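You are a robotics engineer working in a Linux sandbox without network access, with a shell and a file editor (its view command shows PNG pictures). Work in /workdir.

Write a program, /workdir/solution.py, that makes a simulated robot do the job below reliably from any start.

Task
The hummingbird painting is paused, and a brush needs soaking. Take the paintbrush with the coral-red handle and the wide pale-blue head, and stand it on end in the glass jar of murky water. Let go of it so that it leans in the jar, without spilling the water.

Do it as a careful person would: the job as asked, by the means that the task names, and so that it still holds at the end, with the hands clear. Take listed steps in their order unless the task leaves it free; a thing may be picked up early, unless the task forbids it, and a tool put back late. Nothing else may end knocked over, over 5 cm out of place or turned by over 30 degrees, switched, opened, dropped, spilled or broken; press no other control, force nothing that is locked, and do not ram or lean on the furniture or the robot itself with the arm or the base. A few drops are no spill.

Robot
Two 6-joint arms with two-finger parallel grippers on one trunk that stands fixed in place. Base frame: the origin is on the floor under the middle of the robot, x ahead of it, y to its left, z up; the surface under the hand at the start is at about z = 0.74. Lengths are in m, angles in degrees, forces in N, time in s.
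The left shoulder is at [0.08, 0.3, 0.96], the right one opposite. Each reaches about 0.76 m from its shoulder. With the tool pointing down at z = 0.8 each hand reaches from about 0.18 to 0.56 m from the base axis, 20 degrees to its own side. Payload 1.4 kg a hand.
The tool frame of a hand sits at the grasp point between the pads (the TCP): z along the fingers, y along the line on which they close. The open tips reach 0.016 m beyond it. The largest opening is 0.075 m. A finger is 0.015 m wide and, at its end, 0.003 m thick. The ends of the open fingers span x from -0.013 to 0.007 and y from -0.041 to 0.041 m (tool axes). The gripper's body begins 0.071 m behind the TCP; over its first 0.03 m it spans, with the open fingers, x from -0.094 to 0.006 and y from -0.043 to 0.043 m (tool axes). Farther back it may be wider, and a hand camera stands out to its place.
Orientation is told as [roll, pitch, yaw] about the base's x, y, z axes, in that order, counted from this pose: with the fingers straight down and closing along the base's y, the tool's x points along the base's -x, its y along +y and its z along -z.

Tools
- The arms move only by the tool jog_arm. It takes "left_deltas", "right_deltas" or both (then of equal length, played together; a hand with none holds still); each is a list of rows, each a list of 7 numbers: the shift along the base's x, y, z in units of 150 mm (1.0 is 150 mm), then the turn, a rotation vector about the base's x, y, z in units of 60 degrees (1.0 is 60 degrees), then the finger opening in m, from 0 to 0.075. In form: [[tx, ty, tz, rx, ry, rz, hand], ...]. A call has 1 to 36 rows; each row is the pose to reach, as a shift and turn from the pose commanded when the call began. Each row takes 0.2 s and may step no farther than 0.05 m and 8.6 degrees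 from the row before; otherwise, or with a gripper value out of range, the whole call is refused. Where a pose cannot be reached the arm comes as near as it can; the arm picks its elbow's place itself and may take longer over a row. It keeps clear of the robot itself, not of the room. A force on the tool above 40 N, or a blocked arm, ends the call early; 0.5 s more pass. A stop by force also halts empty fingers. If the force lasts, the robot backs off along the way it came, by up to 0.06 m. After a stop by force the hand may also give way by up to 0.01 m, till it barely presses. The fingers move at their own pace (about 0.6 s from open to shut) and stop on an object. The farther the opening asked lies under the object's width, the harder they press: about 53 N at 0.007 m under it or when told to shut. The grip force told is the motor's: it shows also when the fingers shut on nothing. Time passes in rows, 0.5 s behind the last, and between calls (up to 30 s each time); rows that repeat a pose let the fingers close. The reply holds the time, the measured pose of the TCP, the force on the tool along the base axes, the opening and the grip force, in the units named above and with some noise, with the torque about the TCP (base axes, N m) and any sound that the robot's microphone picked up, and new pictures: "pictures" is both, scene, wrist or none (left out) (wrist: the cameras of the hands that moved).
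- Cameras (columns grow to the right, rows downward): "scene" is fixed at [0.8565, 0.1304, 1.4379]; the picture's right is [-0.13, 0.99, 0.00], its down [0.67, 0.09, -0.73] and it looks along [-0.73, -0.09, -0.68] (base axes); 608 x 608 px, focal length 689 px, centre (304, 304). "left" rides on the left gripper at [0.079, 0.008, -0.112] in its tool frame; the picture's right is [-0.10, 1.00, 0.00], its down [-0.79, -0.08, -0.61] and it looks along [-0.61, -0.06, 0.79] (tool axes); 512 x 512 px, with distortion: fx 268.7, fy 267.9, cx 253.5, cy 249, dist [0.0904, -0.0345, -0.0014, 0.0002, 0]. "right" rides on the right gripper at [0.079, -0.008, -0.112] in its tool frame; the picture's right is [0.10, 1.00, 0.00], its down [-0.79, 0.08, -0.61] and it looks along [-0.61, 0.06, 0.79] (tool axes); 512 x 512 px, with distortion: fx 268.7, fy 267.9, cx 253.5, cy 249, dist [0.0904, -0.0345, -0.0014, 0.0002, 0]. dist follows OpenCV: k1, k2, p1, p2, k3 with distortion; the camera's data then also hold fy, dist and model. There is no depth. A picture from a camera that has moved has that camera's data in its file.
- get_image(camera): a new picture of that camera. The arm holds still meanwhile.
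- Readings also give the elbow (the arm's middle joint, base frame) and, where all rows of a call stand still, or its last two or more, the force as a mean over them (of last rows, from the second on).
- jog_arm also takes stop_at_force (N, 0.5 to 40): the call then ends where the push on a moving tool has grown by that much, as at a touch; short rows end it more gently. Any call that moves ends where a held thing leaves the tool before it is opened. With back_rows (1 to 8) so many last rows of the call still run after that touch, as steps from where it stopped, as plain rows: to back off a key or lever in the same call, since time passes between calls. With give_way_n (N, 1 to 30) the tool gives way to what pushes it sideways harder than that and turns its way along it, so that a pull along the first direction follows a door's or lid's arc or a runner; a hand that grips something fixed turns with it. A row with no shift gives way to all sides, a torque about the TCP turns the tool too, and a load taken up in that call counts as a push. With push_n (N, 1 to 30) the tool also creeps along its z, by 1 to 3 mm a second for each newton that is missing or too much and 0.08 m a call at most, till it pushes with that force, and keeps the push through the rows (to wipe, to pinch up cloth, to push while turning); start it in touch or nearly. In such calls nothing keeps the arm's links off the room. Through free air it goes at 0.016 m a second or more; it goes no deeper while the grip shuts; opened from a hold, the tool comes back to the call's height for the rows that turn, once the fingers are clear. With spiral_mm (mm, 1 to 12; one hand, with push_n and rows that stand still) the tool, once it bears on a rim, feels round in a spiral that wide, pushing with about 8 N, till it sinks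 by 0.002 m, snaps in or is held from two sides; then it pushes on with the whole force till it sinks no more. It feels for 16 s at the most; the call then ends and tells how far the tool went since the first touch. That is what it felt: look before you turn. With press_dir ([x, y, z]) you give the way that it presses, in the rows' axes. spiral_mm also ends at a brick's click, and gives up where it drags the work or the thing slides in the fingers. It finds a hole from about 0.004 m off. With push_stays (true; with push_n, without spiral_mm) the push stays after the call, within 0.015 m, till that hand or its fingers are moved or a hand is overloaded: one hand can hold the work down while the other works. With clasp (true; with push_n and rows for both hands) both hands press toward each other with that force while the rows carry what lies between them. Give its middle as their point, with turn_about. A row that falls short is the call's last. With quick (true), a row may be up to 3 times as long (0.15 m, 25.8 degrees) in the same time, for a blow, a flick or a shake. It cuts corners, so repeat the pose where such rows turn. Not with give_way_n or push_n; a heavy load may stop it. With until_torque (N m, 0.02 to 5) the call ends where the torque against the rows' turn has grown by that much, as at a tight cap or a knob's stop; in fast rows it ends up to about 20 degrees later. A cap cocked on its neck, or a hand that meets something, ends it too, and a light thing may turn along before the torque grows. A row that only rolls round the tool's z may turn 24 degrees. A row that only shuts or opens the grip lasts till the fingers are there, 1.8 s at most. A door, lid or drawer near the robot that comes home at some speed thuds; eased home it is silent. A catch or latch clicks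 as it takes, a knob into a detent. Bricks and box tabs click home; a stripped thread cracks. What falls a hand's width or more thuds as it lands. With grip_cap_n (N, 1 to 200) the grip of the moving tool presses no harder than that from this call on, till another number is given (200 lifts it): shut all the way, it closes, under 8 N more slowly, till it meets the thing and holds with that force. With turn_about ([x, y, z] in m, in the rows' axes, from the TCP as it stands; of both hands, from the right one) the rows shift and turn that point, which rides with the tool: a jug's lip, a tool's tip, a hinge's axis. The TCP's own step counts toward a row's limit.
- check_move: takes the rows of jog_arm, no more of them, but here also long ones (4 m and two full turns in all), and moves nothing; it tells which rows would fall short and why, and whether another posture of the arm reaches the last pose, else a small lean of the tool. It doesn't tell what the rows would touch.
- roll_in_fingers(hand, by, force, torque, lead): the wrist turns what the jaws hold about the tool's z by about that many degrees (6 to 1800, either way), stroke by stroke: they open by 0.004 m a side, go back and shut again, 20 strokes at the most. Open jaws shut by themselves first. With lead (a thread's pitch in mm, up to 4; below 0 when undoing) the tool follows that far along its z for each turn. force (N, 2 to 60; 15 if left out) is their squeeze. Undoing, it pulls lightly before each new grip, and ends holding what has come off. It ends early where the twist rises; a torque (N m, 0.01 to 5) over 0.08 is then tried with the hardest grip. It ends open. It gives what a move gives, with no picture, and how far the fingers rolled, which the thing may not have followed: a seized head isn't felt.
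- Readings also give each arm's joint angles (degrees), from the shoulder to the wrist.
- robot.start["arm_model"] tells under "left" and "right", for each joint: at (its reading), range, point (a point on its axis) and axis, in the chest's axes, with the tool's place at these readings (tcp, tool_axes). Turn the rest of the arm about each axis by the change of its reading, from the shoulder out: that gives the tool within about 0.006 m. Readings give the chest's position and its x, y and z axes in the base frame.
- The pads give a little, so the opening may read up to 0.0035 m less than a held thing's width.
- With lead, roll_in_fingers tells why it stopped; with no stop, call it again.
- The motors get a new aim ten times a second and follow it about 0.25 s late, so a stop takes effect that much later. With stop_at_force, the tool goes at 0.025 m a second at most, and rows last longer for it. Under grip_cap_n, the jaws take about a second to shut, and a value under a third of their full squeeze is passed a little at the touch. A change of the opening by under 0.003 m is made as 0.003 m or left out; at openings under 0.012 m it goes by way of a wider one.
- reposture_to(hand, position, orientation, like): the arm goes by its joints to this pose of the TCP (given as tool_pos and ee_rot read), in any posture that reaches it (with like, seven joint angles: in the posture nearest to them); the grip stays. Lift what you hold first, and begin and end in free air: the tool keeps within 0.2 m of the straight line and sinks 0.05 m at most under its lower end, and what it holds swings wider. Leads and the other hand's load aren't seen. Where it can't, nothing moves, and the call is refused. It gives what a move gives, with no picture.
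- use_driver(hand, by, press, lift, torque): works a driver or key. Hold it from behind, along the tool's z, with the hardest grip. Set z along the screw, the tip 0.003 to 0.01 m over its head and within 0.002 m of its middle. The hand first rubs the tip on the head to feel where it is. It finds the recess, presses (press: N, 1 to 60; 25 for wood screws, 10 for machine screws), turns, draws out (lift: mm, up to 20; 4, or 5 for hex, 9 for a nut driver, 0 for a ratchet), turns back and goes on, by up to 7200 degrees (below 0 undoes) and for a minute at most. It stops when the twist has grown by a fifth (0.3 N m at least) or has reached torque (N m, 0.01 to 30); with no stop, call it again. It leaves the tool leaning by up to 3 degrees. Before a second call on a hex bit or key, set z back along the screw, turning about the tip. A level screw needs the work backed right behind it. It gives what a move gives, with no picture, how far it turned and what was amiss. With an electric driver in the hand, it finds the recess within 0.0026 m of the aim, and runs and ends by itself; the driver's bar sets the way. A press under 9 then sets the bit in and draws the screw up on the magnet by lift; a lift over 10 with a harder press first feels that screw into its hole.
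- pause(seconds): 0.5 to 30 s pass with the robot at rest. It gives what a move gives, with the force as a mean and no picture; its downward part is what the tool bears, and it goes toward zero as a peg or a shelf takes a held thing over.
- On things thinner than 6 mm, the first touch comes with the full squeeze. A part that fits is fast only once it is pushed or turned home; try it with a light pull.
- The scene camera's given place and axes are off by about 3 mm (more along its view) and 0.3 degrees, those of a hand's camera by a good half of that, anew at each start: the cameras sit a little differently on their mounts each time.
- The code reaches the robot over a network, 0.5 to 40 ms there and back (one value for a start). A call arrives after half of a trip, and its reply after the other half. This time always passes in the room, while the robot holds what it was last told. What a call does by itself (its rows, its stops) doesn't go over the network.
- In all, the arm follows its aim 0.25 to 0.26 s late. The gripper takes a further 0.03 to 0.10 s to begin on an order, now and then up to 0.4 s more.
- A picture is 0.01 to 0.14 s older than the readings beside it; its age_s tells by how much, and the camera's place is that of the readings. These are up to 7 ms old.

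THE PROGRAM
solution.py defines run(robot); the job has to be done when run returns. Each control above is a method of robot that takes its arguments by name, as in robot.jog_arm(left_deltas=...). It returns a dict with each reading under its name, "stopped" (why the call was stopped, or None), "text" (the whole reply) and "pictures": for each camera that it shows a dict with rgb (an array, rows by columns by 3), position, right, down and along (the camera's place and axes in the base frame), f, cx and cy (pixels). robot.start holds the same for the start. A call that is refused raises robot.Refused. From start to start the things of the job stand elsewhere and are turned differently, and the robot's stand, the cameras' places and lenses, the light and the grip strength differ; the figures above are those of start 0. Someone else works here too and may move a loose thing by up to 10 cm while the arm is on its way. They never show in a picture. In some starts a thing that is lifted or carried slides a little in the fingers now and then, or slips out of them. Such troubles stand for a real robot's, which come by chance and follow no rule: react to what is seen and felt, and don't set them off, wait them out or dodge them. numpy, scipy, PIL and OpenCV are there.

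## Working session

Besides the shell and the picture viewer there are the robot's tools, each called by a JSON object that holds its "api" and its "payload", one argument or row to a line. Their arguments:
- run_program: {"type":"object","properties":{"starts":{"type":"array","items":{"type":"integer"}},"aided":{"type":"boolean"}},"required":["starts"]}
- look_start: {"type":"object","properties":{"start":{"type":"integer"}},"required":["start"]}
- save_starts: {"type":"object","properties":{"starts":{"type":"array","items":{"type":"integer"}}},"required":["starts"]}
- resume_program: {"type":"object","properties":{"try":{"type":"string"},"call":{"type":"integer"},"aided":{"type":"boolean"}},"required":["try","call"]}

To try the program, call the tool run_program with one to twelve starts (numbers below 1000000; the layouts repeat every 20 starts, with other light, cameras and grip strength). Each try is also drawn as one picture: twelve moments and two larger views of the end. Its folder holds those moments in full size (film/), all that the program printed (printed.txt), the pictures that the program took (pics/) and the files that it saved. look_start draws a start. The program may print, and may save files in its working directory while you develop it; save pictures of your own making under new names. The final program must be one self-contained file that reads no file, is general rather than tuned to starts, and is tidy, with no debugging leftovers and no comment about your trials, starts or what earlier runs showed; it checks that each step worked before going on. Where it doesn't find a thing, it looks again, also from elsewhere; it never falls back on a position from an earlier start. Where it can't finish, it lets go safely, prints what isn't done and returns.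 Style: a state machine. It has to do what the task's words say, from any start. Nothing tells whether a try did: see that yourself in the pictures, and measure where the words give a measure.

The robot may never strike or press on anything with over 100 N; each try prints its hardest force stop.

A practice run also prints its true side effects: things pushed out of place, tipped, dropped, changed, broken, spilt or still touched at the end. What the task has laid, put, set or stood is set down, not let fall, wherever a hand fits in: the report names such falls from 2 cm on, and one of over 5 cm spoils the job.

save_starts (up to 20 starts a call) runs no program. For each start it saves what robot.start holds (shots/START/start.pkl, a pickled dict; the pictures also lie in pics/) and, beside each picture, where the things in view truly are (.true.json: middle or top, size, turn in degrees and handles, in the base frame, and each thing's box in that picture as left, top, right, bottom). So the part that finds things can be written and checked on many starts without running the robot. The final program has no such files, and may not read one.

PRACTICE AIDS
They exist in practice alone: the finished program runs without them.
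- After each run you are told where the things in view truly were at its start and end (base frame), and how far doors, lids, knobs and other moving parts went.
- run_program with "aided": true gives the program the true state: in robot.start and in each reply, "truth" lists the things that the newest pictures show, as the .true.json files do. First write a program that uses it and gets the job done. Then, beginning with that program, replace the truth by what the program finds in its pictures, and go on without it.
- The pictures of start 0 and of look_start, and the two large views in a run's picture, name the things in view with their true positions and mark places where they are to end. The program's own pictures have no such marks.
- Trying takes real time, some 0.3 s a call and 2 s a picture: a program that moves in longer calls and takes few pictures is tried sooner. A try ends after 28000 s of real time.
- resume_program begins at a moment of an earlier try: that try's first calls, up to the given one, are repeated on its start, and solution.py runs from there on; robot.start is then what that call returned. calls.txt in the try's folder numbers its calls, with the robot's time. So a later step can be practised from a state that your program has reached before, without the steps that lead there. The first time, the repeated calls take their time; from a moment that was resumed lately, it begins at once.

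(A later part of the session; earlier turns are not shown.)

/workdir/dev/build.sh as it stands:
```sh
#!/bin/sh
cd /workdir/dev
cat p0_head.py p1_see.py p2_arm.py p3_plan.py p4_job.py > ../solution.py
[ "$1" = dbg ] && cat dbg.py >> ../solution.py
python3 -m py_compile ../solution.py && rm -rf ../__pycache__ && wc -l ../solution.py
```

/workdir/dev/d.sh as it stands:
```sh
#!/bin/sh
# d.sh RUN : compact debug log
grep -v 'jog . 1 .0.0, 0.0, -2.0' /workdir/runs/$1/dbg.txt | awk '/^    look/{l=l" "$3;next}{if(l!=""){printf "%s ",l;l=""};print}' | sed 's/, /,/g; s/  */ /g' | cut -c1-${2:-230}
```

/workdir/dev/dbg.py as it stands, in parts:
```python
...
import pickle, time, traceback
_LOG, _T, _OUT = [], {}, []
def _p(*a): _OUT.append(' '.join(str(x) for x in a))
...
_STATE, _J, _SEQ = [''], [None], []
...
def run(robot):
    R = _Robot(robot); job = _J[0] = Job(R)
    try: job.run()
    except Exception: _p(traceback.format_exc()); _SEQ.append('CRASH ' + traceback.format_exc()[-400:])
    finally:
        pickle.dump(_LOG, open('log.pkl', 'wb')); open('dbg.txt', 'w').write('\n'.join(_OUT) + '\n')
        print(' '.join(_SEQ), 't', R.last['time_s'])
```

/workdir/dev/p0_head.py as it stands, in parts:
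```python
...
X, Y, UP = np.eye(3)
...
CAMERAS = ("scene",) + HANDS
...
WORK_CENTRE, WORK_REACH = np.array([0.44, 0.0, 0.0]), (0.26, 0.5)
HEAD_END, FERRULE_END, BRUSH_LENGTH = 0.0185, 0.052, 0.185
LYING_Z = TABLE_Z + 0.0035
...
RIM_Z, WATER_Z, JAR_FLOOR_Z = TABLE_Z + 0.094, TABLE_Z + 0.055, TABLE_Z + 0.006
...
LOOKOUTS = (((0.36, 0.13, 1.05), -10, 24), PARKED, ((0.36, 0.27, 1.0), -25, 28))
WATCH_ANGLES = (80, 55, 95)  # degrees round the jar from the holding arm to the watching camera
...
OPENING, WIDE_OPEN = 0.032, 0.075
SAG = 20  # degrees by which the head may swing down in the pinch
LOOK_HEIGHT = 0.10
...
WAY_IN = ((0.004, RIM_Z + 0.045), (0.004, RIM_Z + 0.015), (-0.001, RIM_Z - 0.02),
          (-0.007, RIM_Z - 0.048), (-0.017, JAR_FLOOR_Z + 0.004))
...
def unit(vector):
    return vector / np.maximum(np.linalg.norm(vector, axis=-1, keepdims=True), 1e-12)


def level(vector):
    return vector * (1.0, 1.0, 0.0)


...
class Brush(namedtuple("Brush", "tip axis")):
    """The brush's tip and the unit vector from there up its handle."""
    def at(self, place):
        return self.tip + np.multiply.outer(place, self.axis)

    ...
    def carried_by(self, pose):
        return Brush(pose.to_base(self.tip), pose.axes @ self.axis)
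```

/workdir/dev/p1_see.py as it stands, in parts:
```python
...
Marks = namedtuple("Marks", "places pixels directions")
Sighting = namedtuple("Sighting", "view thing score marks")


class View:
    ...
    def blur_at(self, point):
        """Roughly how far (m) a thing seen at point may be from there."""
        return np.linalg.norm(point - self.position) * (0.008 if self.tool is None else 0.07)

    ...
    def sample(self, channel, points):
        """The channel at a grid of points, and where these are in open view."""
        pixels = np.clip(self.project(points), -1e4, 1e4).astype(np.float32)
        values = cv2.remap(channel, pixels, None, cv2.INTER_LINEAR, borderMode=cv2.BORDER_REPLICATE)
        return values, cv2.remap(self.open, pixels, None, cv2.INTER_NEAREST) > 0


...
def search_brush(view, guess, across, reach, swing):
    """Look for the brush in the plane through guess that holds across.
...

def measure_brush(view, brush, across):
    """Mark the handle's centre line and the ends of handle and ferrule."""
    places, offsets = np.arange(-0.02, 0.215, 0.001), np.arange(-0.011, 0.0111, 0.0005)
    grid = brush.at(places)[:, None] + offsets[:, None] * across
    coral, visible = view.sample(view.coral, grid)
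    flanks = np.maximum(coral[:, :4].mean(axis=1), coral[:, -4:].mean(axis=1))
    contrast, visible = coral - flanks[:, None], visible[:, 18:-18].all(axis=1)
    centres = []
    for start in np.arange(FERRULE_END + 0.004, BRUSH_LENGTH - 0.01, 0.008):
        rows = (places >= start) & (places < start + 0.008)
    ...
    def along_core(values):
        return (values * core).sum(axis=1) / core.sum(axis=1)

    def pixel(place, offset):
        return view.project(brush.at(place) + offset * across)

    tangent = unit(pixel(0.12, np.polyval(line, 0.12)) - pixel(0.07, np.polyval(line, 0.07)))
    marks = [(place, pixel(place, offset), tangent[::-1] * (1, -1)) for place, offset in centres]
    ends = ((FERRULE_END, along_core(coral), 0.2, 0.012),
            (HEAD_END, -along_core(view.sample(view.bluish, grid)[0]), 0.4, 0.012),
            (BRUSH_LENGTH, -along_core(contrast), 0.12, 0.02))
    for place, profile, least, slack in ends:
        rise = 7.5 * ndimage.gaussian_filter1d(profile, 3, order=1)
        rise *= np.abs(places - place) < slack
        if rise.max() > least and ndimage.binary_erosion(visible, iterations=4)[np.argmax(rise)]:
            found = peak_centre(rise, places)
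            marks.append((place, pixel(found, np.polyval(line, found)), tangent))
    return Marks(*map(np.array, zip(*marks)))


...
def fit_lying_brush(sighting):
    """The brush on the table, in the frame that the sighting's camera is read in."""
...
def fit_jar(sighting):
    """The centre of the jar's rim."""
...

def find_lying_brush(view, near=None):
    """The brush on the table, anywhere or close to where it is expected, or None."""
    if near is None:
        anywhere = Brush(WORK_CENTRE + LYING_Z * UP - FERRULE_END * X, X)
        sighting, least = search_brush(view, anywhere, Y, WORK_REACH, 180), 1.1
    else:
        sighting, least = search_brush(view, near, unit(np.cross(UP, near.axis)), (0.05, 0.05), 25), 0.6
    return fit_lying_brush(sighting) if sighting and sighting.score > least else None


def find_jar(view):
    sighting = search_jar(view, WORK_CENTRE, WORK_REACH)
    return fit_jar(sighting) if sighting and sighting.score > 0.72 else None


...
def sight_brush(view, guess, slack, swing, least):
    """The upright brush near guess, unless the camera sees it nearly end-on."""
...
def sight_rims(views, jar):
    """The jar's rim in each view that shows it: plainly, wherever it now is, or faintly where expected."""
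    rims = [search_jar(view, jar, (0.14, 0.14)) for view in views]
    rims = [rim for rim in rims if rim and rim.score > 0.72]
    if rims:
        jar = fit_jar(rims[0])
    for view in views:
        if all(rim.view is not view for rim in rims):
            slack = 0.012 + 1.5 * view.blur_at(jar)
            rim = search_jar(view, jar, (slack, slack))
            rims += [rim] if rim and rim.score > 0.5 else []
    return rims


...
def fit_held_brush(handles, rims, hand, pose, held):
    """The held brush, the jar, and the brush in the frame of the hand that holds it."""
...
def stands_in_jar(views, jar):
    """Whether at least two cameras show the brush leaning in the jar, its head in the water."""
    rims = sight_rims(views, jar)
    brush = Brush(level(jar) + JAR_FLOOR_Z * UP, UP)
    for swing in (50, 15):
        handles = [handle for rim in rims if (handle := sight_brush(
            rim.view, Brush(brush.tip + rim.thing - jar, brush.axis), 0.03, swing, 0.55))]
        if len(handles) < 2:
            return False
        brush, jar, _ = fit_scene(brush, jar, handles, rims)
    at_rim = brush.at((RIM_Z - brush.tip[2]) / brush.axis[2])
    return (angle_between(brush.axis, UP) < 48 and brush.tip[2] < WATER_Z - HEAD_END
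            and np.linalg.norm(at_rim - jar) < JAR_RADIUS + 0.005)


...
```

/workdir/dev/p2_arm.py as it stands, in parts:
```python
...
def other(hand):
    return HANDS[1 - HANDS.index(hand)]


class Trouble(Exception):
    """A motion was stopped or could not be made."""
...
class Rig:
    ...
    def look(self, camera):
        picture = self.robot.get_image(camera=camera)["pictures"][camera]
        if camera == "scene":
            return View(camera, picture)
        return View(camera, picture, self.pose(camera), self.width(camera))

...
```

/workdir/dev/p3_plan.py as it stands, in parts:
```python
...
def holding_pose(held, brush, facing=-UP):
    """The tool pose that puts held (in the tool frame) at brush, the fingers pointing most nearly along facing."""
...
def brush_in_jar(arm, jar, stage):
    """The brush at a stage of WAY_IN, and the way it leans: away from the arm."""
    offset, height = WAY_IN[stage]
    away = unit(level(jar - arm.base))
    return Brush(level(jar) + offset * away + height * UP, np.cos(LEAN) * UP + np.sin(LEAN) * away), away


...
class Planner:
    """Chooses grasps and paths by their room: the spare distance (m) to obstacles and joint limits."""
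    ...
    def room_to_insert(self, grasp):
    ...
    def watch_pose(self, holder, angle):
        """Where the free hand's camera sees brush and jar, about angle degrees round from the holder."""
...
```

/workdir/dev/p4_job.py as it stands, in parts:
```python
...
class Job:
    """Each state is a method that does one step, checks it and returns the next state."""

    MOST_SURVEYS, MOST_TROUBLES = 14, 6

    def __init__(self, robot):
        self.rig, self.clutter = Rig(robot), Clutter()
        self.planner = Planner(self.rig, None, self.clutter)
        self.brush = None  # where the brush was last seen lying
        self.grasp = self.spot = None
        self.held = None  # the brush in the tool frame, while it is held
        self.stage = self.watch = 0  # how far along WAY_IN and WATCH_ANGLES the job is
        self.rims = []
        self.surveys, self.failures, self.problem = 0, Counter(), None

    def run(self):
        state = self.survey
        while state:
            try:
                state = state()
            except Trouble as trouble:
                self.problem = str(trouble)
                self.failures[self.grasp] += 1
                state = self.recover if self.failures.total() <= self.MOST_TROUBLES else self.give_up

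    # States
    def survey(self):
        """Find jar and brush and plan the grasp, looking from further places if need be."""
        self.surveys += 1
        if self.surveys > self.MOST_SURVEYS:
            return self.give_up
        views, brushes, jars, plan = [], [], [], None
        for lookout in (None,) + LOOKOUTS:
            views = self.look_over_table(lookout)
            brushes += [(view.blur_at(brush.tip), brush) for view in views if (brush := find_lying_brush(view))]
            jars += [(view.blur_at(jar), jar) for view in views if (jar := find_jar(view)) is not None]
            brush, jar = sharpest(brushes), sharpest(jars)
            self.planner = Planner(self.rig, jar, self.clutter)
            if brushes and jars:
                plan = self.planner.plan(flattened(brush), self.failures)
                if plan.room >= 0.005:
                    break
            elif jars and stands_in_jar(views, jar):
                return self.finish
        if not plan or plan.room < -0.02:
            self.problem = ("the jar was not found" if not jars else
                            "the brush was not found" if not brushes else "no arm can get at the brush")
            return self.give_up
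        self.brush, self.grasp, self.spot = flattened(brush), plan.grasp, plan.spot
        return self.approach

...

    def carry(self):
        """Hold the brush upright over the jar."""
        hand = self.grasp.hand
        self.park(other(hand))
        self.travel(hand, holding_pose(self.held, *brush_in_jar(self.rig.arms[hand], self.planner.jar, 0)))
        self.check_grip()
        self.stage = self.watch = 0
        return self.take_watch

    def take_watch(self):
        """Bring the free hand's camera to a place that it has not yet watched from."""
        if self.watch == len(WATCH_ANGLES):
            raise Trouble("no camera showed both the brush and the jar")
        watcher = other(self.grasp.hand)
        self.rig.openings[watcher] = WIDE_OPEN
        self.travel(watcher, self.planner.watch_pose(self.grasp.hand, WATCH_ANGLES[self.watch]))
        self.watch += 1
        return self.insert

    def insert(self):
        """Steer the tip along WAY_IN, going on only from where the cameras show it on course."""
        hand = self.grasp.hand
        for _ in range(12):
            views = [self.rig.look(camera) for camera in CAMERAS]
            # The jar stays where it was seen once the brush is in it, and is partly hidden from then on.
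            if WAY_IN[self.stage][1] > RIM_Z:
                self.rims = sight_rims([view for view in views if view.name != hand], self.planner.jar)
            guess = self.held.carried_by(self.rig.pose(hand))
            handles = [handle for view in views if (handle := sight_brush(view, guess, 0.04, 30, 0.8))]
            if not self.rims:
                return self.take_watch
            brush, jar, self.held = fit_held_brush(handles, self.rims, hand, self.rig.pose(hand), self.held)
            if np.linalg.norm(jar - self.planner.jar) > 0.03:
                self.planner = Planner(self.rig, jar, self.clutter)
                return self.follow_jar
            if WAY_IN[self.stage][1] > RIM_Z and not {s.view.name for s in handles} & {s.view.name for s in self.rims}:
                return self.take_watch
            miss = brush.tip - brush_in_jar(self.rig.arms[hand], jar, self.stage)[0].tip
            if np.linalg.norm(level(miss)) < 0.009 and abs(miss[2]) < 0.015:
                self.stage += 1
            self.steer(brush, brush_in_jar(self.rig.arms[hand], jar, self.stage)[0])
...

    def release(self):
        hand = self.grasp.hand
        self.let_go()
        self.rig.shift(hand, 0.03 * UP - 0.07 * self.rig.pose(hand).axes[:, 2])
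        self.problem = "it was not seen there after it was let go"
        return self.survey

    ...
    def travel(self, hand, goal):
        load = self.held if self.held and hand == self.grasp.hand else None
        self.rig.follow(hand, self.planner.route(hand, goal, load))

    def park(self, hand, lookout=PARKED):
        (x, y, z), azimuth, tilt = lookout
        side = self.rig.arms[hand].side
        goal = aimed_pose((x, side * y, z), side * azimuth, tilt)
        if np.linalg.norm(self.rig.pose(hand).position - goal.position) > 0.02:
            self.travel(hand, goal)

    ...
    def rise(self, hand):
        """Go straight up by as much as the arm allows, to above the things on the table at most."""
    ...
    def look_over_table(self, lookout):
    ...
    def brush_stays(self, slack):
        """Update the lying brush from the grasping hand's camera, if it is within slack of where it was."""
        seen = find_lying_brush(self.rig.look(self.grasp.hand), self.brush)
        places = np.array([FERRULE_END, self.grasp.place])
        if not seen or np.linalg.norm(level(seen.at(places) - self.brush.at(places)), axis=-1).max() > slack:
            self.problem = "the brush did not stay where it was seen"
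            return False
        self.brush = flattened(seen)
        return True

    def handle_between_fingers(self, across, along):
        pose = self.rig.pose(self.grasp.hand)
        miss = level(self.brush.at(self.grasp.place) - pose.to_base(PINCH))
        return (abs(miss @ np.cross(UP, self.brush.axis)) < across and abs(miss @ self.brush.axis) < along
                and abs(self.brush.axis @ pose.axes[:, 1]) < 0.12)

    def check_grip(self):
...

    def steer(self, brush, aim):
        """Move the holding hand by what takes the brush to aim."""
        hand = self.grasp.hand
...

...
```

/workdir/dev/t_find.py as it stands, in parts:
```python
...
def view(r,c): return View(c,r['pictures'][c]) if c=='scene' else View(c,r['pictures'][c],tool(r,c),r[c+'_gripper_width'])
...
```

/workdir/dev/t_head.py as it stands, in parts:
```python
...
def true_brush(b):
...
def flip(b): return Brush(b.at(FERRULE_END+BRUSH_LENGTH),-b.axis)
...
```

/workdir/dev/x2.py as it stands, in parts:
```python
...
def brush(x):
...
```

View /tmp/a.png

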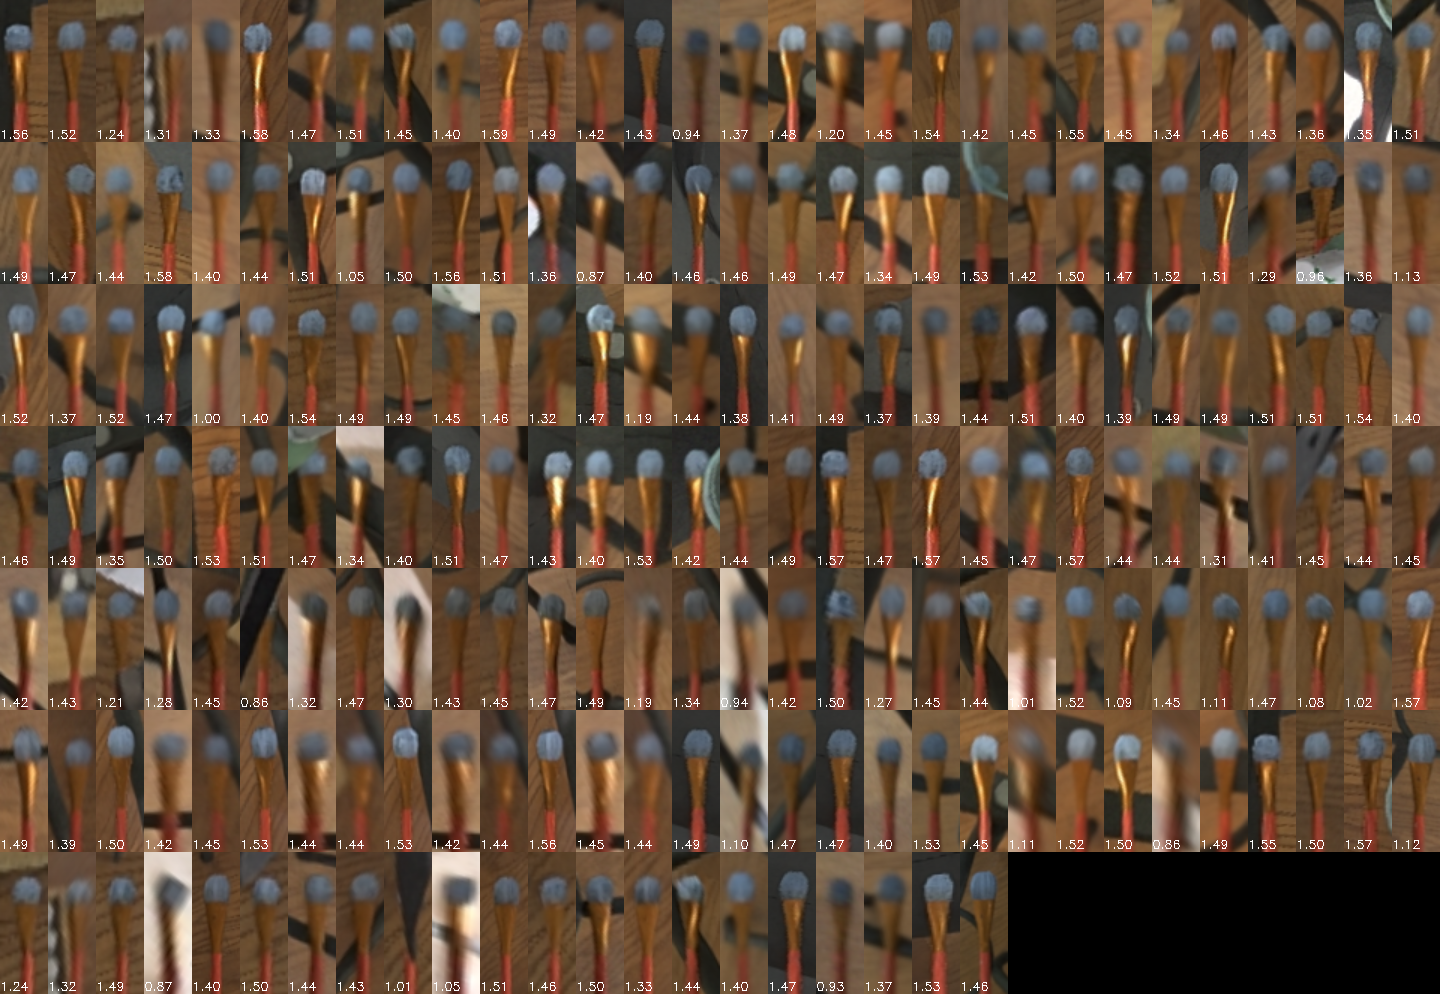

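```bash
cd /workdir/dev && sed -i '/^import matplotlib/,$d' t_head2.py && python3 - <<'E'
import pickle,numpy as np
rows=pickle.load(open('/tmp/rows.pkl','rb'))
for k in(0,1):
    R=[r for r in rows if r[2]==k]; A=np.array([r[3:] for r in R],float); v=A[:,4]>0
    print('flip' if k else 'true',len(R),'visible',v.sum())
    for nm,x in(('score',A[:,0]),('step',A[:,1]),('dd',A[:,1]-A[:,2]),('ddmax',A[:,1]-A[:,3]),('blue',A[:,5]),('min',np.minimum(A[:,1],A[:,1]-A[:,2]))):
        print('  ',nm,np.percentile(x[v],[0,1,2,5,10,50,90,95,98,99,100]).round(2))
for r in rows:
    m=min(r[4],r[4]-r[5])
    if r[7] and (r[2]==0 and m<0.5 or r[2]==1 and m>0.35): print(r[:3],np.round(r[3:],2))
E
```

```text
true 340 visible 260
   score [0.67 0.85 0.87 1.01 1.19 1.46 1.53 1.55 1.57 1.58 1.59]
   step [0.15 0.61 0.75 0.86 0.99 1.2  1.34 1.36 1.39 1.39 1.41]
   dd [0.03 0.6  0.69 0.82 0.9  1.13 1.33 1.36 1.46 1.66 1.89]
   ddmax [-0.02  0.52  0.55  0.64  0.74  1.06  1.28  1.33  1.4   1.59  1.87]
   blue [-0.19 -0.1  -0.05 -0.01  0.03  0.15  0.26  0.29  0.3   0.31  0.33]
   min [0.03 0.6  0.69 0.8  0.87 1.12 1.29 1.33 1.36 1.38 1.41]
flip 326 visible 215
   score [0.62 0.65 0.67 0.78 0.86 0.97 1.05 1.1  1.13 1.13 1.15]
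   step [-0.49 -0.38 -0.3  -0.23 -0.1   0.01  0.46  0.51  0.57  0.6   0.7 ]
   dd [-0.37 -0.22 -0.2  -0.09 -0.06  0.02  0.24  0.3   0.37  0.39  0.46]
   ddmax [-0.54 -0.41 -0.34 -0.25 -0.17 -0.02  0.17  0.23  0.31  0.34  0.42]
   blue [-0.84 -0.79 -0.78 -0.73 -0.67 -0.31 -0.06 -0.01  0.05  0.07  0.1 ]
   min [-0.49 -0.39 -0.33 -0.23 -0.11 -0.01  0.23  0.27  0.36  0.39  0.44]
('s13s', 'survey', 1) [ 1.12  0.56  0.18  0.27  1.   -0.07]
('s17s', 'survey', 1) [ 1.05  0.47  0.06  0.1   1.   -0.1 ]
('s33s', 'survey', 1) [ 1.15  0.57  0.17  0.24  1.   -0.13]
('006_1#12r', 'survey', 1) [ 1.    0.42  0.06  0.1   1.   -0.25]
('006_2#16r', 'approach', 1) [ 1.13  0.53  0.18  0.19  1.   -0.19]
('006_7#3r', 'approach', 1) [ 1.08  0.44 -0.02  0.02  1.   -0.31]
('007_1#19s', 'survey', 0) [ 1.01  0.15  0.12  0.17  1.   -0.06]
```

```bash
cd /workdir && for r in 0 4 6; do echo "--- $r"; sh dev/d.sh 007_start$r 230 | grep -E 'fit B|plan room|stands|== back_off|TROUB'; done; sh dev/d.sh 007_start0 200 | sed -n 1,32p | grep -v jog
```

```text
--- 0
 plan room 14 ('right',0.116,8,1) None jar [475.8,-88.3,834.0] true [ 0.475 -0.09 0.834]
== back_off ('right',0.116,8,1) None 
 plan room 9 ('right',0.116,0,1) None jar [475.8,-88.1,834.0] true [ 0.475 -0.09 0.834]
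 #15 #16 #17 fit B ['l:0.95/17hft','r:1.26/8hf'] J ['s:0.87/47','l:0.59/34'] tip-jar [53.0,21.8,29.7] lean 5 st 0 place 116 tilt 26 ERR tip [6.4,7.2,1.0] mid [-4.9,-0.3,0.8] ax 8 jar [0.5,1.7]
 #18 #19 #20 fit B ['l:1.19/17hft','r:1.46/8hf'] J ['s:0.88/48','l:0.58/34'] tip-jar [6.9,3.1,46.0] lean 22 st 0 place 118 tilt 28 ERR tip [0.0,0.0,-1.5] mid [-3.2,-1.3,-0.1] ax 2 jar [0.8,1.8]
 #21 #22 #23 fit B ['l:1.20/17hft','r:1.42/8hf'] J ['s:0.87/47','l:0.62/35'] tip-jar [3.4,1.5,12.4] lean 22 st 1 place 117 tilt 28 ERR tip [-0.1,0.5,-1.1] mid [-4.0,0.8,0.3] ax 2 jar [0.8,1.8]
 #24 #25 #26 fit B ['l:1.20/17hft','r:1.36/8hf'] J ['s:0.87/47','l:0.62/35'] tip-jar [-0.4,3.9,-16.5] lean 21 st 2 place 117 tilt 28 ERR tip [-1.4,2.6,-0.4] mid [-4.0,2.0,0.7] ax 2 jar [0.8,1.8]
 #27 #28 #29 fit B ['l:1.26/15ft','r:1.30/7f'] J ['s:0.87/47','l:0.62/35'] tip-jar [-4.6,-2.1,-46.3] lean 21 st 3 place 117 tilt 28 ERR tip [1.2,2.4,-0.8] mid [-4.0,2.2,1.1] ax 3 jar [0.8,1.8]
 #30 #31 #32 fit B ['r:0.94/15t','l:0.94/15t'] J ['s:0.90/48','r:0.90/47','l:0.59/36'] tip-jar [-27.2,-17.7,-95.3] lean 31 ERR tip [1.1,-0.6,-4.7] mid [-1.5,-0.8,-3.2] ax 2 jar [0.7,1.7]
 fit B ['r:0.97/12t','l:0.96/12t'] J ['s:0.90/48','r:0.90/47','l:0.59/36'] tip-jar [-23.6,-16.0,-94.2] lean 30 ERR tip [4.7,1.1,-3.6] mid [-0.7,0.4,-0.5] ax 4 jar [0.7,1.7]
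 stands True
--- 4
 plan room 13 ('right',0.116,0,1) None jar [481.5,12.7,834.0] true [0.48 0.016 0.834]
 #8 #9 #10 fit B ['s:1.49/18hft','l:1.23/17hft','r:1.09/7f'] J ['s:0.93/48','l:0.84/48'] tip-jar [12.5,-4.1,40.7] lean 20 st 0 place 118 tilt 0 ERR tip [-0.7,-0.0,-2.0] mid [-1.2,-1.0,-1.6] ax 1 jar [1.5,-3.4]
 #11 #12 #13 fit B ['s:1.47/18hft','l:1.18/16hft','r:1.03/8f'] J ['s:0.93/48','l:0.84/48'] tip-jar [3.0,2.5,43.1] lean 22 st 0 place 117 tilt 0 ERR tip [0.8,0.2,-2.7] mid [-0.5,-0.6,-2.1] ax 1 jar [1.5,-3.4]
 #14 #15 #16 fit B ['s:1.43/18hft','l:1.22/17hft','r:1.20/7f'] J ['s:0.85/46','l:0.87/47'] tip-jar [3.5,2.2,15.4] lean 22 st 1 place 118 tilt 0 ERR tip [0.3,-0.0,-2.4] mid [-0.9,-0.9,-1.8] ax 1 jar [1.6,-3.4]
 #17 #18 #19 fit B ['s:1.43/18hft','l:1.25/16hft','r:1.02/7f'] J ['s:0.85/46','l:0.87/47'] tip-jar [0.2,-0.5,-20.8] lean 22 st 2 place 118 tilt 1 ERR tip [1.1,0.2,-2.6] mid [-0.3,-0.6,-1.9] ax 1 jar [1.6,-3.3]
 #20 #21 #22 fit B ['s:1.21/18hft','l:1.15/16hft','r:0.97/7f'] J ['s:0.85/46','l:0.87/47'] tip-jar [-3.7,-3.7,-45.1] lean 22 st 3 place 118 tilt 0 ERR tip [1.2,0.0,0.0] mid [0.3,-0.3,0.4] ax 1 jar [1.5,-3.4]
 #23 #24 #25 stands False
 #26 #27 #28 fit B ['l:0.91/15t','r:0.89/15t'] J ['s:0.93/48','l:0.83/48','r:0.93/46'] tip-jar [-30.4,-22.4,-90.1] lean 36 ERR tip [-4.2,-2.5,1.5] mid [-0.3,-0.4,-1.5] ax 3 jar [1.5,-3.4]
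 fit B ['l:0.88/12t','r:0.90/11'] J ['s:0.93/48','l:0.83/48','r:0.93/46'] tip-jar [-26.7,-20.2,-89.0] lean 34 ERR tip [-0.4,-0.3,2.6] mid [0.4,0.7,1.7] ax 1 jar [1.5,-3.4]
 stands True
--- 6
 plan room 8 ('right',0.085,0,1) [0.42,-0.03,0.74] jar [599.9,146.7,834.0] true [0.602 0.148 0.834]
== back_off ('right',0.085,0,1) [0.42,-0.03,0.74] 
 plan room 16 ('left',0.116,0,1) None jar [599.8,146.7,834.0] true [0.602 0.148 0.834]
 #16 #17 #18 fit B ['s:1.35/14hf','l:1.22/7f','r:1.37/16hft'] J ['s:0.83/46','r:0.81/44'] tip-jar [29.2,-18.3,55.3] lean 5 st 0 place 119 tilt 15 ERR tip [1.3,0.7,-1.6] mid [1.7,-1.6,-1.7] ax 1 jar [-2.1,-1.2]
 #19 #20 #21 fit B ['s:1.30/15hft','l:1.11/7f','r:1.29/16hft'] J ['s:0.89/48','r:0.81/44'] tip-jar [7.0,3.6,41.4] lean 20 st 0 place 119 tilt 18 ERR tip [3.3,5.2,-3.3] mid [0.5,2.7,-2.5] ax 2 jar [-2.0,-1.3]
 #22 #23 #24 fit B ['l:1.15/7f','r:1.28/15hft'] J ['s:0.88/48','r:0.79/43'] tip-jar [-0.7,-3.5,18.2] lean 26 st 1 place 119 tilt 16 ERR tip [0.1,-2.3,-1.3] mid [3.0,-2.0,-2.6] ax 2 jar [-2.0,-1.5]
 #25 #26 #27 fit B ['s:1.32/18hft','l:1.05/7f','r:1.25/16hft'] J ['s:0.88/48','r:0.79/43'] tip-jar [-2.7,2.7,-21.5] lean 24 st 2 place 119 tilt 14 ERR tip [-2.3,0.0,-1.5] mid [2.0,-7.5,-4.2] ax 5 jar [-2.0,-1.5]
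 #28 #29 #30 fit B ['s:1.25/17ft','l:1.11/7f','r:1.14/14ft'] J ['s:0.88/48','r:0.79/43'] tip-jar [-11.1,-0.5,-46.7] lean 23 st 3 place 119 tilt 13 ERR tip [-4.8,0.1,-0.7] mid [2.3,-3.5,-3.6] ax 5 jar [-2.0,-1.5]
 #31 #32 #33 fit B ['s:0.63/8','l:0.77/13t','r:0.89/15t'] J ['s:0.91/48','l:0.85/46','r:0.79/43'] tip-jar [-34.4,9.5,-90.7] lean 35 ERR tip [-0.8,2.7,-0.0] mid [-0.5,-1.3,-0.9] ax 2 jar [-2.0,-1.3]
 fit B ['l:0.84/11t','r:0.86/12t'] J ['s:0.91/48','l:0.85/46','r:0.79/43'] tip-jar [-29.2,7.6,-90.1] lean 35 ERR tip [4.4,0.8,0.5] mid [4.7,-1.6,-0.0] ax 1 jar [-1.6,-1.4]
 stands True
== survey None None 
 #0 #1 #2 lying s:1.55/18hft [301.9,-138.0,743.6] in tool None ERR [0.1,1.3,-0.4]
 lying r:1.52/18hft [307.4,-125.2,748.4] in tool [-1.5,128.3,266.9] ERR [5.5,14.2,4.4]
 plan room 14 ('right',0.116,8,1) None jar [475.8,-88.3,834.0] true [ 0.475 -0.09 0.834]
== approach ('right',0.116,8,1) None 
 #3 lying r:1.48/17ft [302.6,-122.9,746.2] in tool [2.6,-0.6,102.0] ERR [0.8,16.4,2.2]
 #4 lying r:1.51/18hft [301.8,-122.8,749.8] in tool [-12.1,4.5,92.9] ERR [-0.0,16.5,5.8]
 #5 lying r:1.55/18hft [301.0,-125.5,749.1] in tool [-12.2,-7.3,51.8] ERR [-0.9,13.8,5.1]
== straddle ('right',0.116,8,1) None 
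 #6 lying r:0.80/6hf [349.9,-164.0,752.5] in tool [-49.1,43.2,11.1] ERR [-4.0,14.3,8.5]
== back_off ('right',0.116,8,1) None 
== survey ('right',0.116,8,1) None 
 #7 #8 #9 lying s:1.56/18hft [377.8,-194.5,743.5] in tool None ERR [0.9,0.8,-0.5]
 lying r:1.13/10hf [380.0,-179.8,746.8] in tool [-78.3,78.5,99.6] ERR [3.1,15.5,2.8]
 plan room 9 ('right',0.116,0,1) None jar [475.8,-88.1,834.0] true [ 0.475 -0.09 0.834]
== approach ('right',0.116,0,1) None 
 #10 lying r:1.45/17ft [381.1,-186.3,743.8] in tool [3.7,2.4,107.3] ERR [4.2,9.0,-0.2]
 #11 lying r:1.47/17ft [380.0,-184.5,744.1] in tool [4.9,0.2,98.6] ERR [3.1,10.8,0.1]
 #12 lying r:1.47/17ft [378.8,-186.9,742.9] in tool [-3.2,-7.0,55.7] ERR [1.9,8.5,-1.1]
== straddle ('right',0.116,0,1) None 
```

```bash
cd /workdir/dev && cat > t_head3.py <<'E'
from t_head import *
def head(view,brush,across):
    g=brush.at(np.array([0.006,0.01,0.014,0.024,0.032,0.04]))[:,None]+np.array([-0.014,0,0.014])[:,None]*across
    b,vis=view.sample(view.bluish,g); l,s,r=b[:3].mean(0)-b[3:].mean(0)
    return '%5.2f%s'%(s-max(0,(l+r)/2),' ' if vis[:,1].all() else '-')
for r in sorted(glob.glob('/workdir/runs/00[5-9]*/log.pkl')):
    line=r.split('/')[-2]; n=0
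    for i,(c,d) in enumerate(pickle.load(open(r,'rb'))):
        b=d.get('T',{}).get('wide paintbrush')
        if not b or b['centre'][2]<0.9 or d['state']!='insert' or c!='scene' and c+'_tool_pos' not in d: continue
        v=view(d,c); T=true_brush(b); T=T if T.axis[2]>0 else flip(T)
        S=sight_brush(v,T,0.04,30,0.8); n+=1
        if S: line+=' %s%.2f:%s'%(c[0],S.score,head(v,S.thing,unit(np.cross(S.thing.axis,S.thing.at(.09)-v.position))))
        if n>=9: break
    print(line)
E
python3 t_head3.py
```

```text
005_start0 l1.01: 1.01  r1.30: 1.41  l1.03: 0.92  r1.28: 1.43  l1.04: 0.95  r1.40: 1.07 
005_start3 s1.56: 1.47  l1.01: 0.02- r1.05: 1.08  s1.56: 1.43  l1.00:-0.03- r1.14: 1.02  s1.53: 0.77  l1.05:-0.06- r1.35: 1.05 
006_start1 s0.87: 1.39  l1.31: 0.84  r1.20: 0.07- s0.82: 1.33  l1.27: 0.87  r1.20: 0.02- l1.24: 1.10  r1.13: 0.10-
006_start2 s1.26: 0.89  l1.31: 0.92  r1.16:-0.05- s1.31: 0.95  l1.32: 0.88  r1.12: 0.01- s1.26: 0.81  l1.22: 0.59  r1.27:-0.15-
006_start4
006_start5 s1.35: 1.11  l1.05:-0.04- s1.48: 1.15  l1.08:-0.04- s1.46: 1.16  l1.06: 0.01-
006_start6
006_start7 s1.19: 1.37  l1.18: 0.65  r1.27: 1.29- l1.01: 0.60  r1.35: 1.15- l1.09: 0.93  r1.32: 1.18-
007_start0 s1.08: 1.13  l1.13: 0.63  r1.32: 1.00- l1.19: 0.90  r1.32: 1.40- l1.20: 1.00  r1.34: 0.99-
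007_start1
007_start4 s1.53: 1.18  l1.24: 1.01  r1.17:-0.02- s1.50: 1.29  l1.24: 0.97  r1.17:-0.20- s1.49: 0.84  l1.42: 1.08  r1.24:-0.15-
007_start6 s1.44: 0.88  l1.16: 0.11- r1.31: 0.90  s1.30: 0.49  l1.04:-0.10- r1.28: 1.13  l1.11:-0.00- r1.27: 1.07 
```

```bash
cd /workdir/dev && python3 - <<'E'
import re
p=open('p1_see.py').read()
p=p.replace('''def measure_brush(view, brush, across):
    """Mark the handle's centre line and the ends of handle and ferrule."""''','''def shows_head(view, brush, across):
    """Whether the colour steps from blue to gold where head and ferrule meet, and not so beside them."""
    places, offsets = np.array([0.006, 0.01, 0.014, 0.024, 0.032, 0.04]), np.array([-0.014, 0, 0.014])
    bluish, visible = view.sample(view.bluish, brush.at(places)[:, None] + offsets[:, None] * across)
    left, step, right = bluish[:3].mean(axis=0) - bluish[3:].mean(axis=0)
    return visible[:, 1].all() and step - max(0, (left + right) / 2) > 0.55


def measure_brush(view, brush, across):
    """Mark the handle's centre line and the ends of handle and ferrule."""''')
p=p.replace('''    ends = ((FERRULE_END, along_core(coral), 0.2, 0.012),
            (HEAD_END, -along_core(view.sample(view.bluish, grid)[0]), 0.4, 0.012),
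            (BRUSH_LENGTH, -along_core(contrast), 0.12, 0.02))
''','''    ends = [(FERRULE_END, along_core(coral), 0.2, 0.012), (BRUSH_LENGTH, -along_core(contrast), 0.12, 0.02)]
    if shows_head(view, brush, across):
        ends.append((HEAD_END, -along_core(view.sample(view.bluish, grid)[0]), 0.3, 0.012))
''')
old=p[p.index('def find_lying_brush'):p.index('def find_jar')]
p=p.replace(old,'''def find_lying_brush(view):
    """The brush anywhere on the table, or None. Its head must show, to tell the two ends apart."""
    anywhere = Brush(WORK_CENTRE + LYING_Z * UP - FERRULE_END * X, X)
    sighting = search_brush(view, anywhere, Y, WORK_REACH, 180)
    if sighting and sighting.score > 1.1 and HEAD_END in sighting.marks.places:
        return fit_lying_brush(sighting)
    return None


def track_lying_brush(view, near):
    """The brush close to where it is expected on the table, or None."""
    sighting = search_brush(view, near, unit(np.cross(UP, near.axis)), (0.05, 0.05), 25)
    return fit_lying_brush(sighting) if sighting and sighting.score > 0.6 else None


''')
p=p.replace("sighting.score > 0.72 else None","sighting.score > PLAIN_RIM else None").replace("rim.score > 0.72]","rim.score > PLAIN_RIM]").replace("rim.score > 0.5 else","rim.score > FAINT_RIM else")
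p=p.replace('''Sighting = namedtuple("Sighting", "view thing score marks")
''','''Sighting = namedtuple("Sighting", "view thing score marks")
PLAIN_RIM, FAINT_RIM = 0.72, 0.5  # scores
''')
p=p.replace("brush.tip[2] < WATER_Z - HEAD_END","abs(brush.tip[2] - JAR_FLOOR_Z) < 0.025")
open('p1_see.py','w').write(p)

p=open('p4_job.py').read()
p=p.replace("MOST_SURVEYS, MOST_TROUBLES = 14, 6","MOST_VISITS, MOST_TROUBLES = 14, 6")
p=p.replace('''        self.rims = []
        self.surveys, self.failures, self.problem = 0, Counter(), None

    def run(self):
        state = self.survey
        while state:
            try:
                state = state()
            except Trouble as trouble:
                self.problem = str(trouble)
                self.failures[self.grasp] += 1
                state = self.recover if self.failures.total() <= self.MOST_TROUBLES else self.give_up
''','''        self.rims = {}  # each watching camera's last sighting of the jar's rim
        self.failures, self.problem = Counter(), None

    def run(self):
        state, visits = self.survey, Counter()
        while state:
            visits[state] += 1
            if visits[state] > self.MOST_VISITS or self.failures.total() > self.MOST_TROUBLES:
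                state = self.give_up
            try:
                state = state()
            except Trouble as trouble:
                self.problem = str(trouble)
                self.failures[self.grasp] += 1
                state = self.recover
''')
p=p.replace('''        self.surveys += 1
        if self.surveys > self.MOST_SURVEYS:
            return self.give_up
        views, brushes, jars, plan = [], [], [], None
''','''        brushes, jars, plan = [], [], None
''')
old=p[p.index('    def carry(self):'):p.index('    def release(self):')]
p=p.replace(old,'''    def carry(self):
        """Hold the brush upright over the jar."""
        hand = self.grasp.hand
        self.park(other(hand))
        self.stage, self.watch, self.rims = 0, 0, {}
        if not self.jar_stays(sight_rims([self.rig.look("scene")], self.planner.jar)):
            return self.follow_jar
        self.travel(hand, holding_pose(self.held, *brush_in_jar(self.rig.arms[hand], self.planner.jar, 0)))
        self.check_grip()
        return self.take_watch

    def take_watch(self):
        """Bring the free hand's camera to a place that it has not yet watched from."""
        if self.watch == len(WATCH_ANGLES):
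            raise Trouble("no camera showed both the brush's head and the jar")
        watcher = other(self.grasp.hand)
        self.rig.openings[watcher] = WIDE_OPEN
        self.travel(watcher, self.planner.watch_pose(self.grasp.hand, WATCH_ANGLES[self.watch]))
        self.rims.pop(watcher, None)
        self.watch += 1
        return self.insert

    def insert(self):
        """Steer the tip along WAY_IN, going on only from where the cameras show it on course."""
        hand = self.grasp.hand
        for _ in range(12):
            arm, pose, views = self.rig.arms[hand], self.rig.pose(hand), [self.rig.look(name) for name in CAMERAS]
            rims = sight_rims([view for view in views if view.name != hand], self.planner.jar)
            if not self.jar_stays(rims):
                return self.follow_jar
            handles = [handle for view in views
                       if (handle := sight_brush(view, self.held.carried_by(pose), 0.04, 30, 0.8))]
            in_one_view = any(handle.view is rim.view for handle, rim in product(handles, rims))
            head_is_down = self.stage > 0 or any(HEAD_END in handle.marks.places for handle in handles)
            if WAY_IN[self.stage][1] > RIM_Z and not (in_one_view and head_is_down):
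                return self.take_watch
            brush, jar, self.held = fit_held_brush(handles, list(self.rims.values()), hand, pose, self.held)
            miss = brush.tip - brush_in_jar(arm, jar, self.stage)[0].tip
            if np.linalg.norm(level(miss)) < 0.009 and abs(miss[2]) < 0.015:
                self.stage += 1
            self.steer(brush, brush_in_jar(arm, jar, self.stage)[0])
            if self.stage == len(WAY_IN) - 1:
                return self.release
        raise Trouble("the brush could not be steered into the jar")

    def follow_jar(self):
        """The jar has been moved: go after it if this grasp still reaches it."""
        self.problem = "the jar did not stay where it was seen"
        self.rise(self.grasp.hand)
        return self.carry if self.planner.room_to_insert(self.grasp) > -0.005 else self.recover

''')
p=p.replace("seen = find_lying_brush(self.rig.look(self.grasp.hand), self.brush)","seen = track_lying_brush(self.rig.look(self.grasp.hand), self.brush)")
p=p.replace('''    def handle_between_fingers(self''','''    def jar_stays(self, rims):
        """Keep the new sightings of the rim; if one plainly shows the jar elsewhere, plan for that place."""
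        for rim in rims:
            last = self.rims.get(rim.view.name)
            jar, slack = (last.thing, 0.012) if last else (self.planner.jar, 0.015 + 1.5 * rim.view.blur_at(rim.thing))
            if rim.score > PLAIN_RIM and np.linalg.norm(rim.thing - jar) > slack:
                self.planner = Planner(self.rig, fit_jar(rim), self.clutter)
                return False
            self.rims[rim.view.name] = rim
        return True

    def handle_between_fingers(self''')
open('p4_job.py','w').write(p)
p=open('p0_head.py').read()
p=p.replace("SAG = 20 ","SAG = 25 ")
open('p0_head.py','w').write(p)
E
python3 t_find.py 0 40 | cut -c1-150 | awk '{print}' | head -50; cat t_plan.py
```

```text
 0 | B1.55   1mm   1d hft J0.90   2mm | B0.66 362mm 120d -f- J0.50 302mm | B1.52  15mm   1d hft J0.54 161mm 3.1s
 1 | B1.23   6mm   0d hf- J0.87   8mm | B0.67  18mm   1d --t J0.95  11mm | B1.32  32mm   3d hft J0.48 538mm 3.2s
 2 | B0.66   8mm   0d h-t J0.89   9mm | B1.28  28mm   0d h-- J0.93  14mm |                      J0.55 515mm 3.3s
 3 | B1.57   4mm   0d hft J0.92   1mm | B1.51   8mm   1d hft J0.89   9mm | B1.50  17mm   0d hft J0.52 273mm 3.3s
 4 | B1.45   4mm   1d hft J0.92   4mm |                      J0.73  11mm | B1.39  24mm   1d hft J0.50 205mm 3.3s
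 5 | B1.58  10mm   1d hft J0.91   7mm | B1.52  27mm   2d hft J0.95   6mm | B1.43  16mm   5d hft J0.63  49mm 3.3s
 6 | B1.47   2mm   0d hft J0.90   3mm | B0.88  23mm   0d hft J0.58  15mm | B1.32  17mm   2d hft J0.44 318mm 3.3s
 7 | B1.48   6mm   0d hft J0.87   4mm | B1.15  37mm   1d hf- J0.75   9mm | B1.44  16mm   0d hft J0.45 305mm 3.1s
 8 | B1.53   7mm   0d hft J0.92   5mm | B1.44  13mm   1d hft J0.76   8mm | B1.45  11mm   1d hft J0.43 266mm 3.3s
 9 | B1.54   8mm   1d hft J0.89  15mm | B1.43   9mm   1d hft J0.87  10mm | B1.34  45mm   6d hft J0.46 501mm 3.3s
10 | B1.49   2mm   0d hft J0.92   3mm | B1.45  21mm   2d hft J0.80  10mm | B1.35  11mm   1d hft J0.50 333mm 3.1s
11 | B1.38   4mm   1d hft J0.89   2mm | B1.53  15mm   1d hft J0.65 256mm | B1.46   3mm   5d hft J0.66 165mm 3.2s
12 | B1.49   2mm   1d hft J0.90   1mm |                      J0.90  18mm | B1.44  15mm   3d hft J0.80  18mm 3.3s
13 | B1.58   6mm   1d hft J0.92   6mm | B1.39  19mm   1d hft J0.63  12mm | B1.44  11mm   2d hft J0.49 235mm 3.2s
14 | B1.49   7mm   0d hft J0.84   4mm | B1.03  37mm   0d hf- J0.88  24mm | B1.51  37mm   2d hft J0.54  22mm 3.3s
15 | B1.55   8mm   0d hft J0.95   6mm | B0.71 399mm 101d -f- J0.57 379mm | B1.51  10mm   0d hft J0.47 183mm 3.0s
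16 | B1.38   9mm   1d hft J0.90  12mm | B0.86  23mm   2d hft J0.59 234mm | B1.40  20mm   3d hft J0.53 440mm 3.2s
17 | B1.47   4mm   0d hft J0.90   4mm | B1.47  17mm   4d hft J0.94  23mm | B1.51  14mm   3d hft J0.47  96mm 3.1s
18 | B1.47   3mm   0d hft J0.90   3mm | B1.35  26mm   3d hf- J0.83   6mm | B1.49  17mm   1d hft J0.52 241mm 3.1s
19 | B1.51  10mm   0d hft J0.93  10mm | B1.43  12mm   2d hft J0.87  15mm | B1.48  29mm   1d hft J0.49 333mm 3.3s
20 | B1.46   5mm   1d hft J0.89   6mm | B0.64 364mm 120d -f- J0.52 298mm | B1.50  13mm   1d hft J0.48 244mm 3.3s
21 | B1.52  11mm   1d hft J0.88  11mm | B0.93 310mm  58d --t J0.88  18mm | B1.32  13mm   2d hft J0.43 131mm 3.3s
22 | B0.97   5mm   2d hft J0.88   3mm | B1.32  26mm   1d hf- J0.93  20mm | B1.11  26mm   0d hf- J0.48 179mm 3.1s
23 | B1.53   3mm   0d hft J0.94   6mm | B1.38  11mm   1d hf- J0.58   9mm | B1.51  17mm   0d hft J0.53 268mm 3.0s
24 | B1.48   4mm   0d hft J0.88   4mm | B1.01  49mm   1d hf- J0.81  17mm | B1.39  25mm   1d hf- J0.47 215mm 3.1s
25 | B1.50   4mm   0d hft J0.86   4mm | B1.51  30mm   2d hft J0.96   8mm | B1.47  17mm   6d hft J0.55 289mm 3.2s
26 | B1.42   4mm   0d hft J0.79   4mm | B1.44  23mm   0d hft J0.91   8mm | B1.29  21mm   3d hft J0.49 543mm 3.1s
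27 | B1.49   4mm   0d hft J0.88   4mm | B1.19  36mm   1d hf- J0.69  10mm | B1.41  14mm   1d hf- J0.47 256mm 3.2s
28 | B1.40   6mm   0d hft J0.99   4mm | B1.42  18mm   0d hft J0.70  10mm | B1.48  17mm   1d hft J0.49 351mm 3.3s
29 | B1.34   3mm   0d hft J0.92   4mm | B1.33  12mm   2d hft J0.81   9mm | B1.45  17mm   8d hft J0.87  44mm 3.2s
30 | B1.52   8mm   1d hft J0.91   8mm | B1.40  23mm   2d hf- J0.85  19mm |                      J0.42 464mm 3.1s
31 | B1.45   3mm   0d hft J0.92   3mm | B1.48  11mm   1d hft J0.63 250mm | B1.47   9mm   5d hft J0.67  30mm 3.0s
32 | B1.53   6mm   1d hft J0.94   5mm | B0.68 488mm   7d -f- J0.86  14mm | B1.51  12mm   2d hf- J0.58 255mm 3.2s
33 | B1.53   3mm   1d hft J0.87   3mm | B1.42  22mm   1d hft J0.58   8mm | B1.43  12mm   2d hft J0.52 204mm 3.3s
34 | B1.50   6mm   0d hft J0.92   5mm | B1.35  37mm   3d hft J0.95  19mm | B1.47  33mm   2d hft J0.55  17mm 3.3s
35 | B1.53   5mm   1d hft J0.89   5mm |                      J0.49 386mm | B1.49  10mm   0d hft J0.50  11mm 3.1s
36 | B1.43   6mm   1d hft J0.94   4mm | B1.34  18mm   2d hft J0.87  13mm | B1.42  22mm   3d hft J0.50 440mm 3.0s
37 | B1.53   8mm   0d hft J0.89   7mm | B1.48  18mm   4d hft J0.96  23mm |                      J0.45 465mm 2.9s
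38 | B1.42   6mm   0d hft J0.94   3mm | B1.38  26mm   2d hft J0.89  13mm | B1.48  13mm   1d hft J0.45 152mm 2.8s
39 | B1.44   5mm   0d hft J0.85   5mm | B1.43  12mm   2d hft J0.84  14mm | B1.49  31mm   0d hft J0.50 187mm 2.8s
from t_find import *
exec(''.join(open(f'/workdir/dev/{n}.py').read() for n in('p2_arm','p3_plan')))
class FR: pass
def setup(s):
    d=pickle.load(open(f'/workdir/shots/{s}/start.pkl','rb')); r=FR(); r.start=d; return d,Rig(r),truth(s)
def true_brush(b):
    t=np.radians(b['tilt']); u=heading(np.radians(b['yaw']))*np.cos(t)-UP*np.sin(t); return Brush(np.array(b['centre'])+0.0925*u,-u)
def px(p): return (int((0.6-p[1])*330),int((0.8-p[0])*330))
if __name__=='__main__':
    ims=[]
    for s in range(20):
        d,rig,t=setup(s); C=Clutter(); t0=time.time()
        for c in('scene','left','right'):
            C.carve(view(d,c),[b for h in HANDS if h!=c for b in zip(rig.balls(h),Arm.RADII)])
        jar=level(np.array(t['water jar']['centre']))+RIM_Z*UP; B=true_brush(t['wide paintbrush']); P=Planner(rig,jar,C); p=P.plan(B,Counter())
        q=''
        if p.spot: p2=P.plan(p.spot,Counter()); q=f"-> {p.spot.at(0.09)[:2].round(2)} turn {angle_between(p.spot.axis,B.axis):.0f} then {p2.room*1000:.0f} {tuple(p2.grasp)} {p2.spot is None}"
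        print(s,f'{p.room*1000:.0f}',tuple(p.grasp),q,'%.1fs'%(time.time()-t0))
        im=np.full((230,400,3),255,np.uint8); H=(P.field==0).sum(2)
        for i,j in zip(*np.nonzero(H)): cv2.circle(im,px(C.cells[i,j,0]),3,(int(230-25*H[i,j]),)*3,-1)
        for n,th in t.items():
            if n.startswith(('bottle of','pot of','water')): cv2.circle(im,px(th['centre']),int(th['size'][0]*165),(0,160,0),1)
        for b,col in((B,(0,0,255)),(p.spot,(255,0,0))):
            if b: cv2.line(im,px(b.tip),px(b.at(.185)),col,1); cv2.circle(im,px(b.tip),3,col,-1)
        cv2.putText(im,str(s),(190,20),0,.6,(255,0,255),2); cv2.rectangle(im,(0,0),(399,229),(0,0,0)); ims.append(im)
    cv2.imwrite('/tmp/a.png',np.vstack([np.hstack(ims[i:i+4]) for i in range(0,20,4)]))
    a=rig.arms['left']; q,_=a.joints(rig.pose('left')); print(a.pose(q).position-rig.pose('left').position,abs(a.pose(q).axes-rig.pose('left').axes).max(),aimed_pose([0,0,0],0,30).axes.round(2))
```

```bash
cd /workdir/dev && python3 - <<'E'
p=open('dbg.py').read()
p=p.replace("    try: job.run()\n","    try:\n        job.run()\n        if _EXTRA:\n            _STATE[0] = 'extra'\n            for l in LOOKOUTS: job.look_over_table(l)\n")
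p=p.replace("_LOG, _T, _OUT = [], {}, []","_LOG, _T, _OUT, _EXTRA = [], {}, [], True")
open('dbg.py','w').write(p)
E
sh build.sh dbg
```

```text
1207 ../solution.py
```

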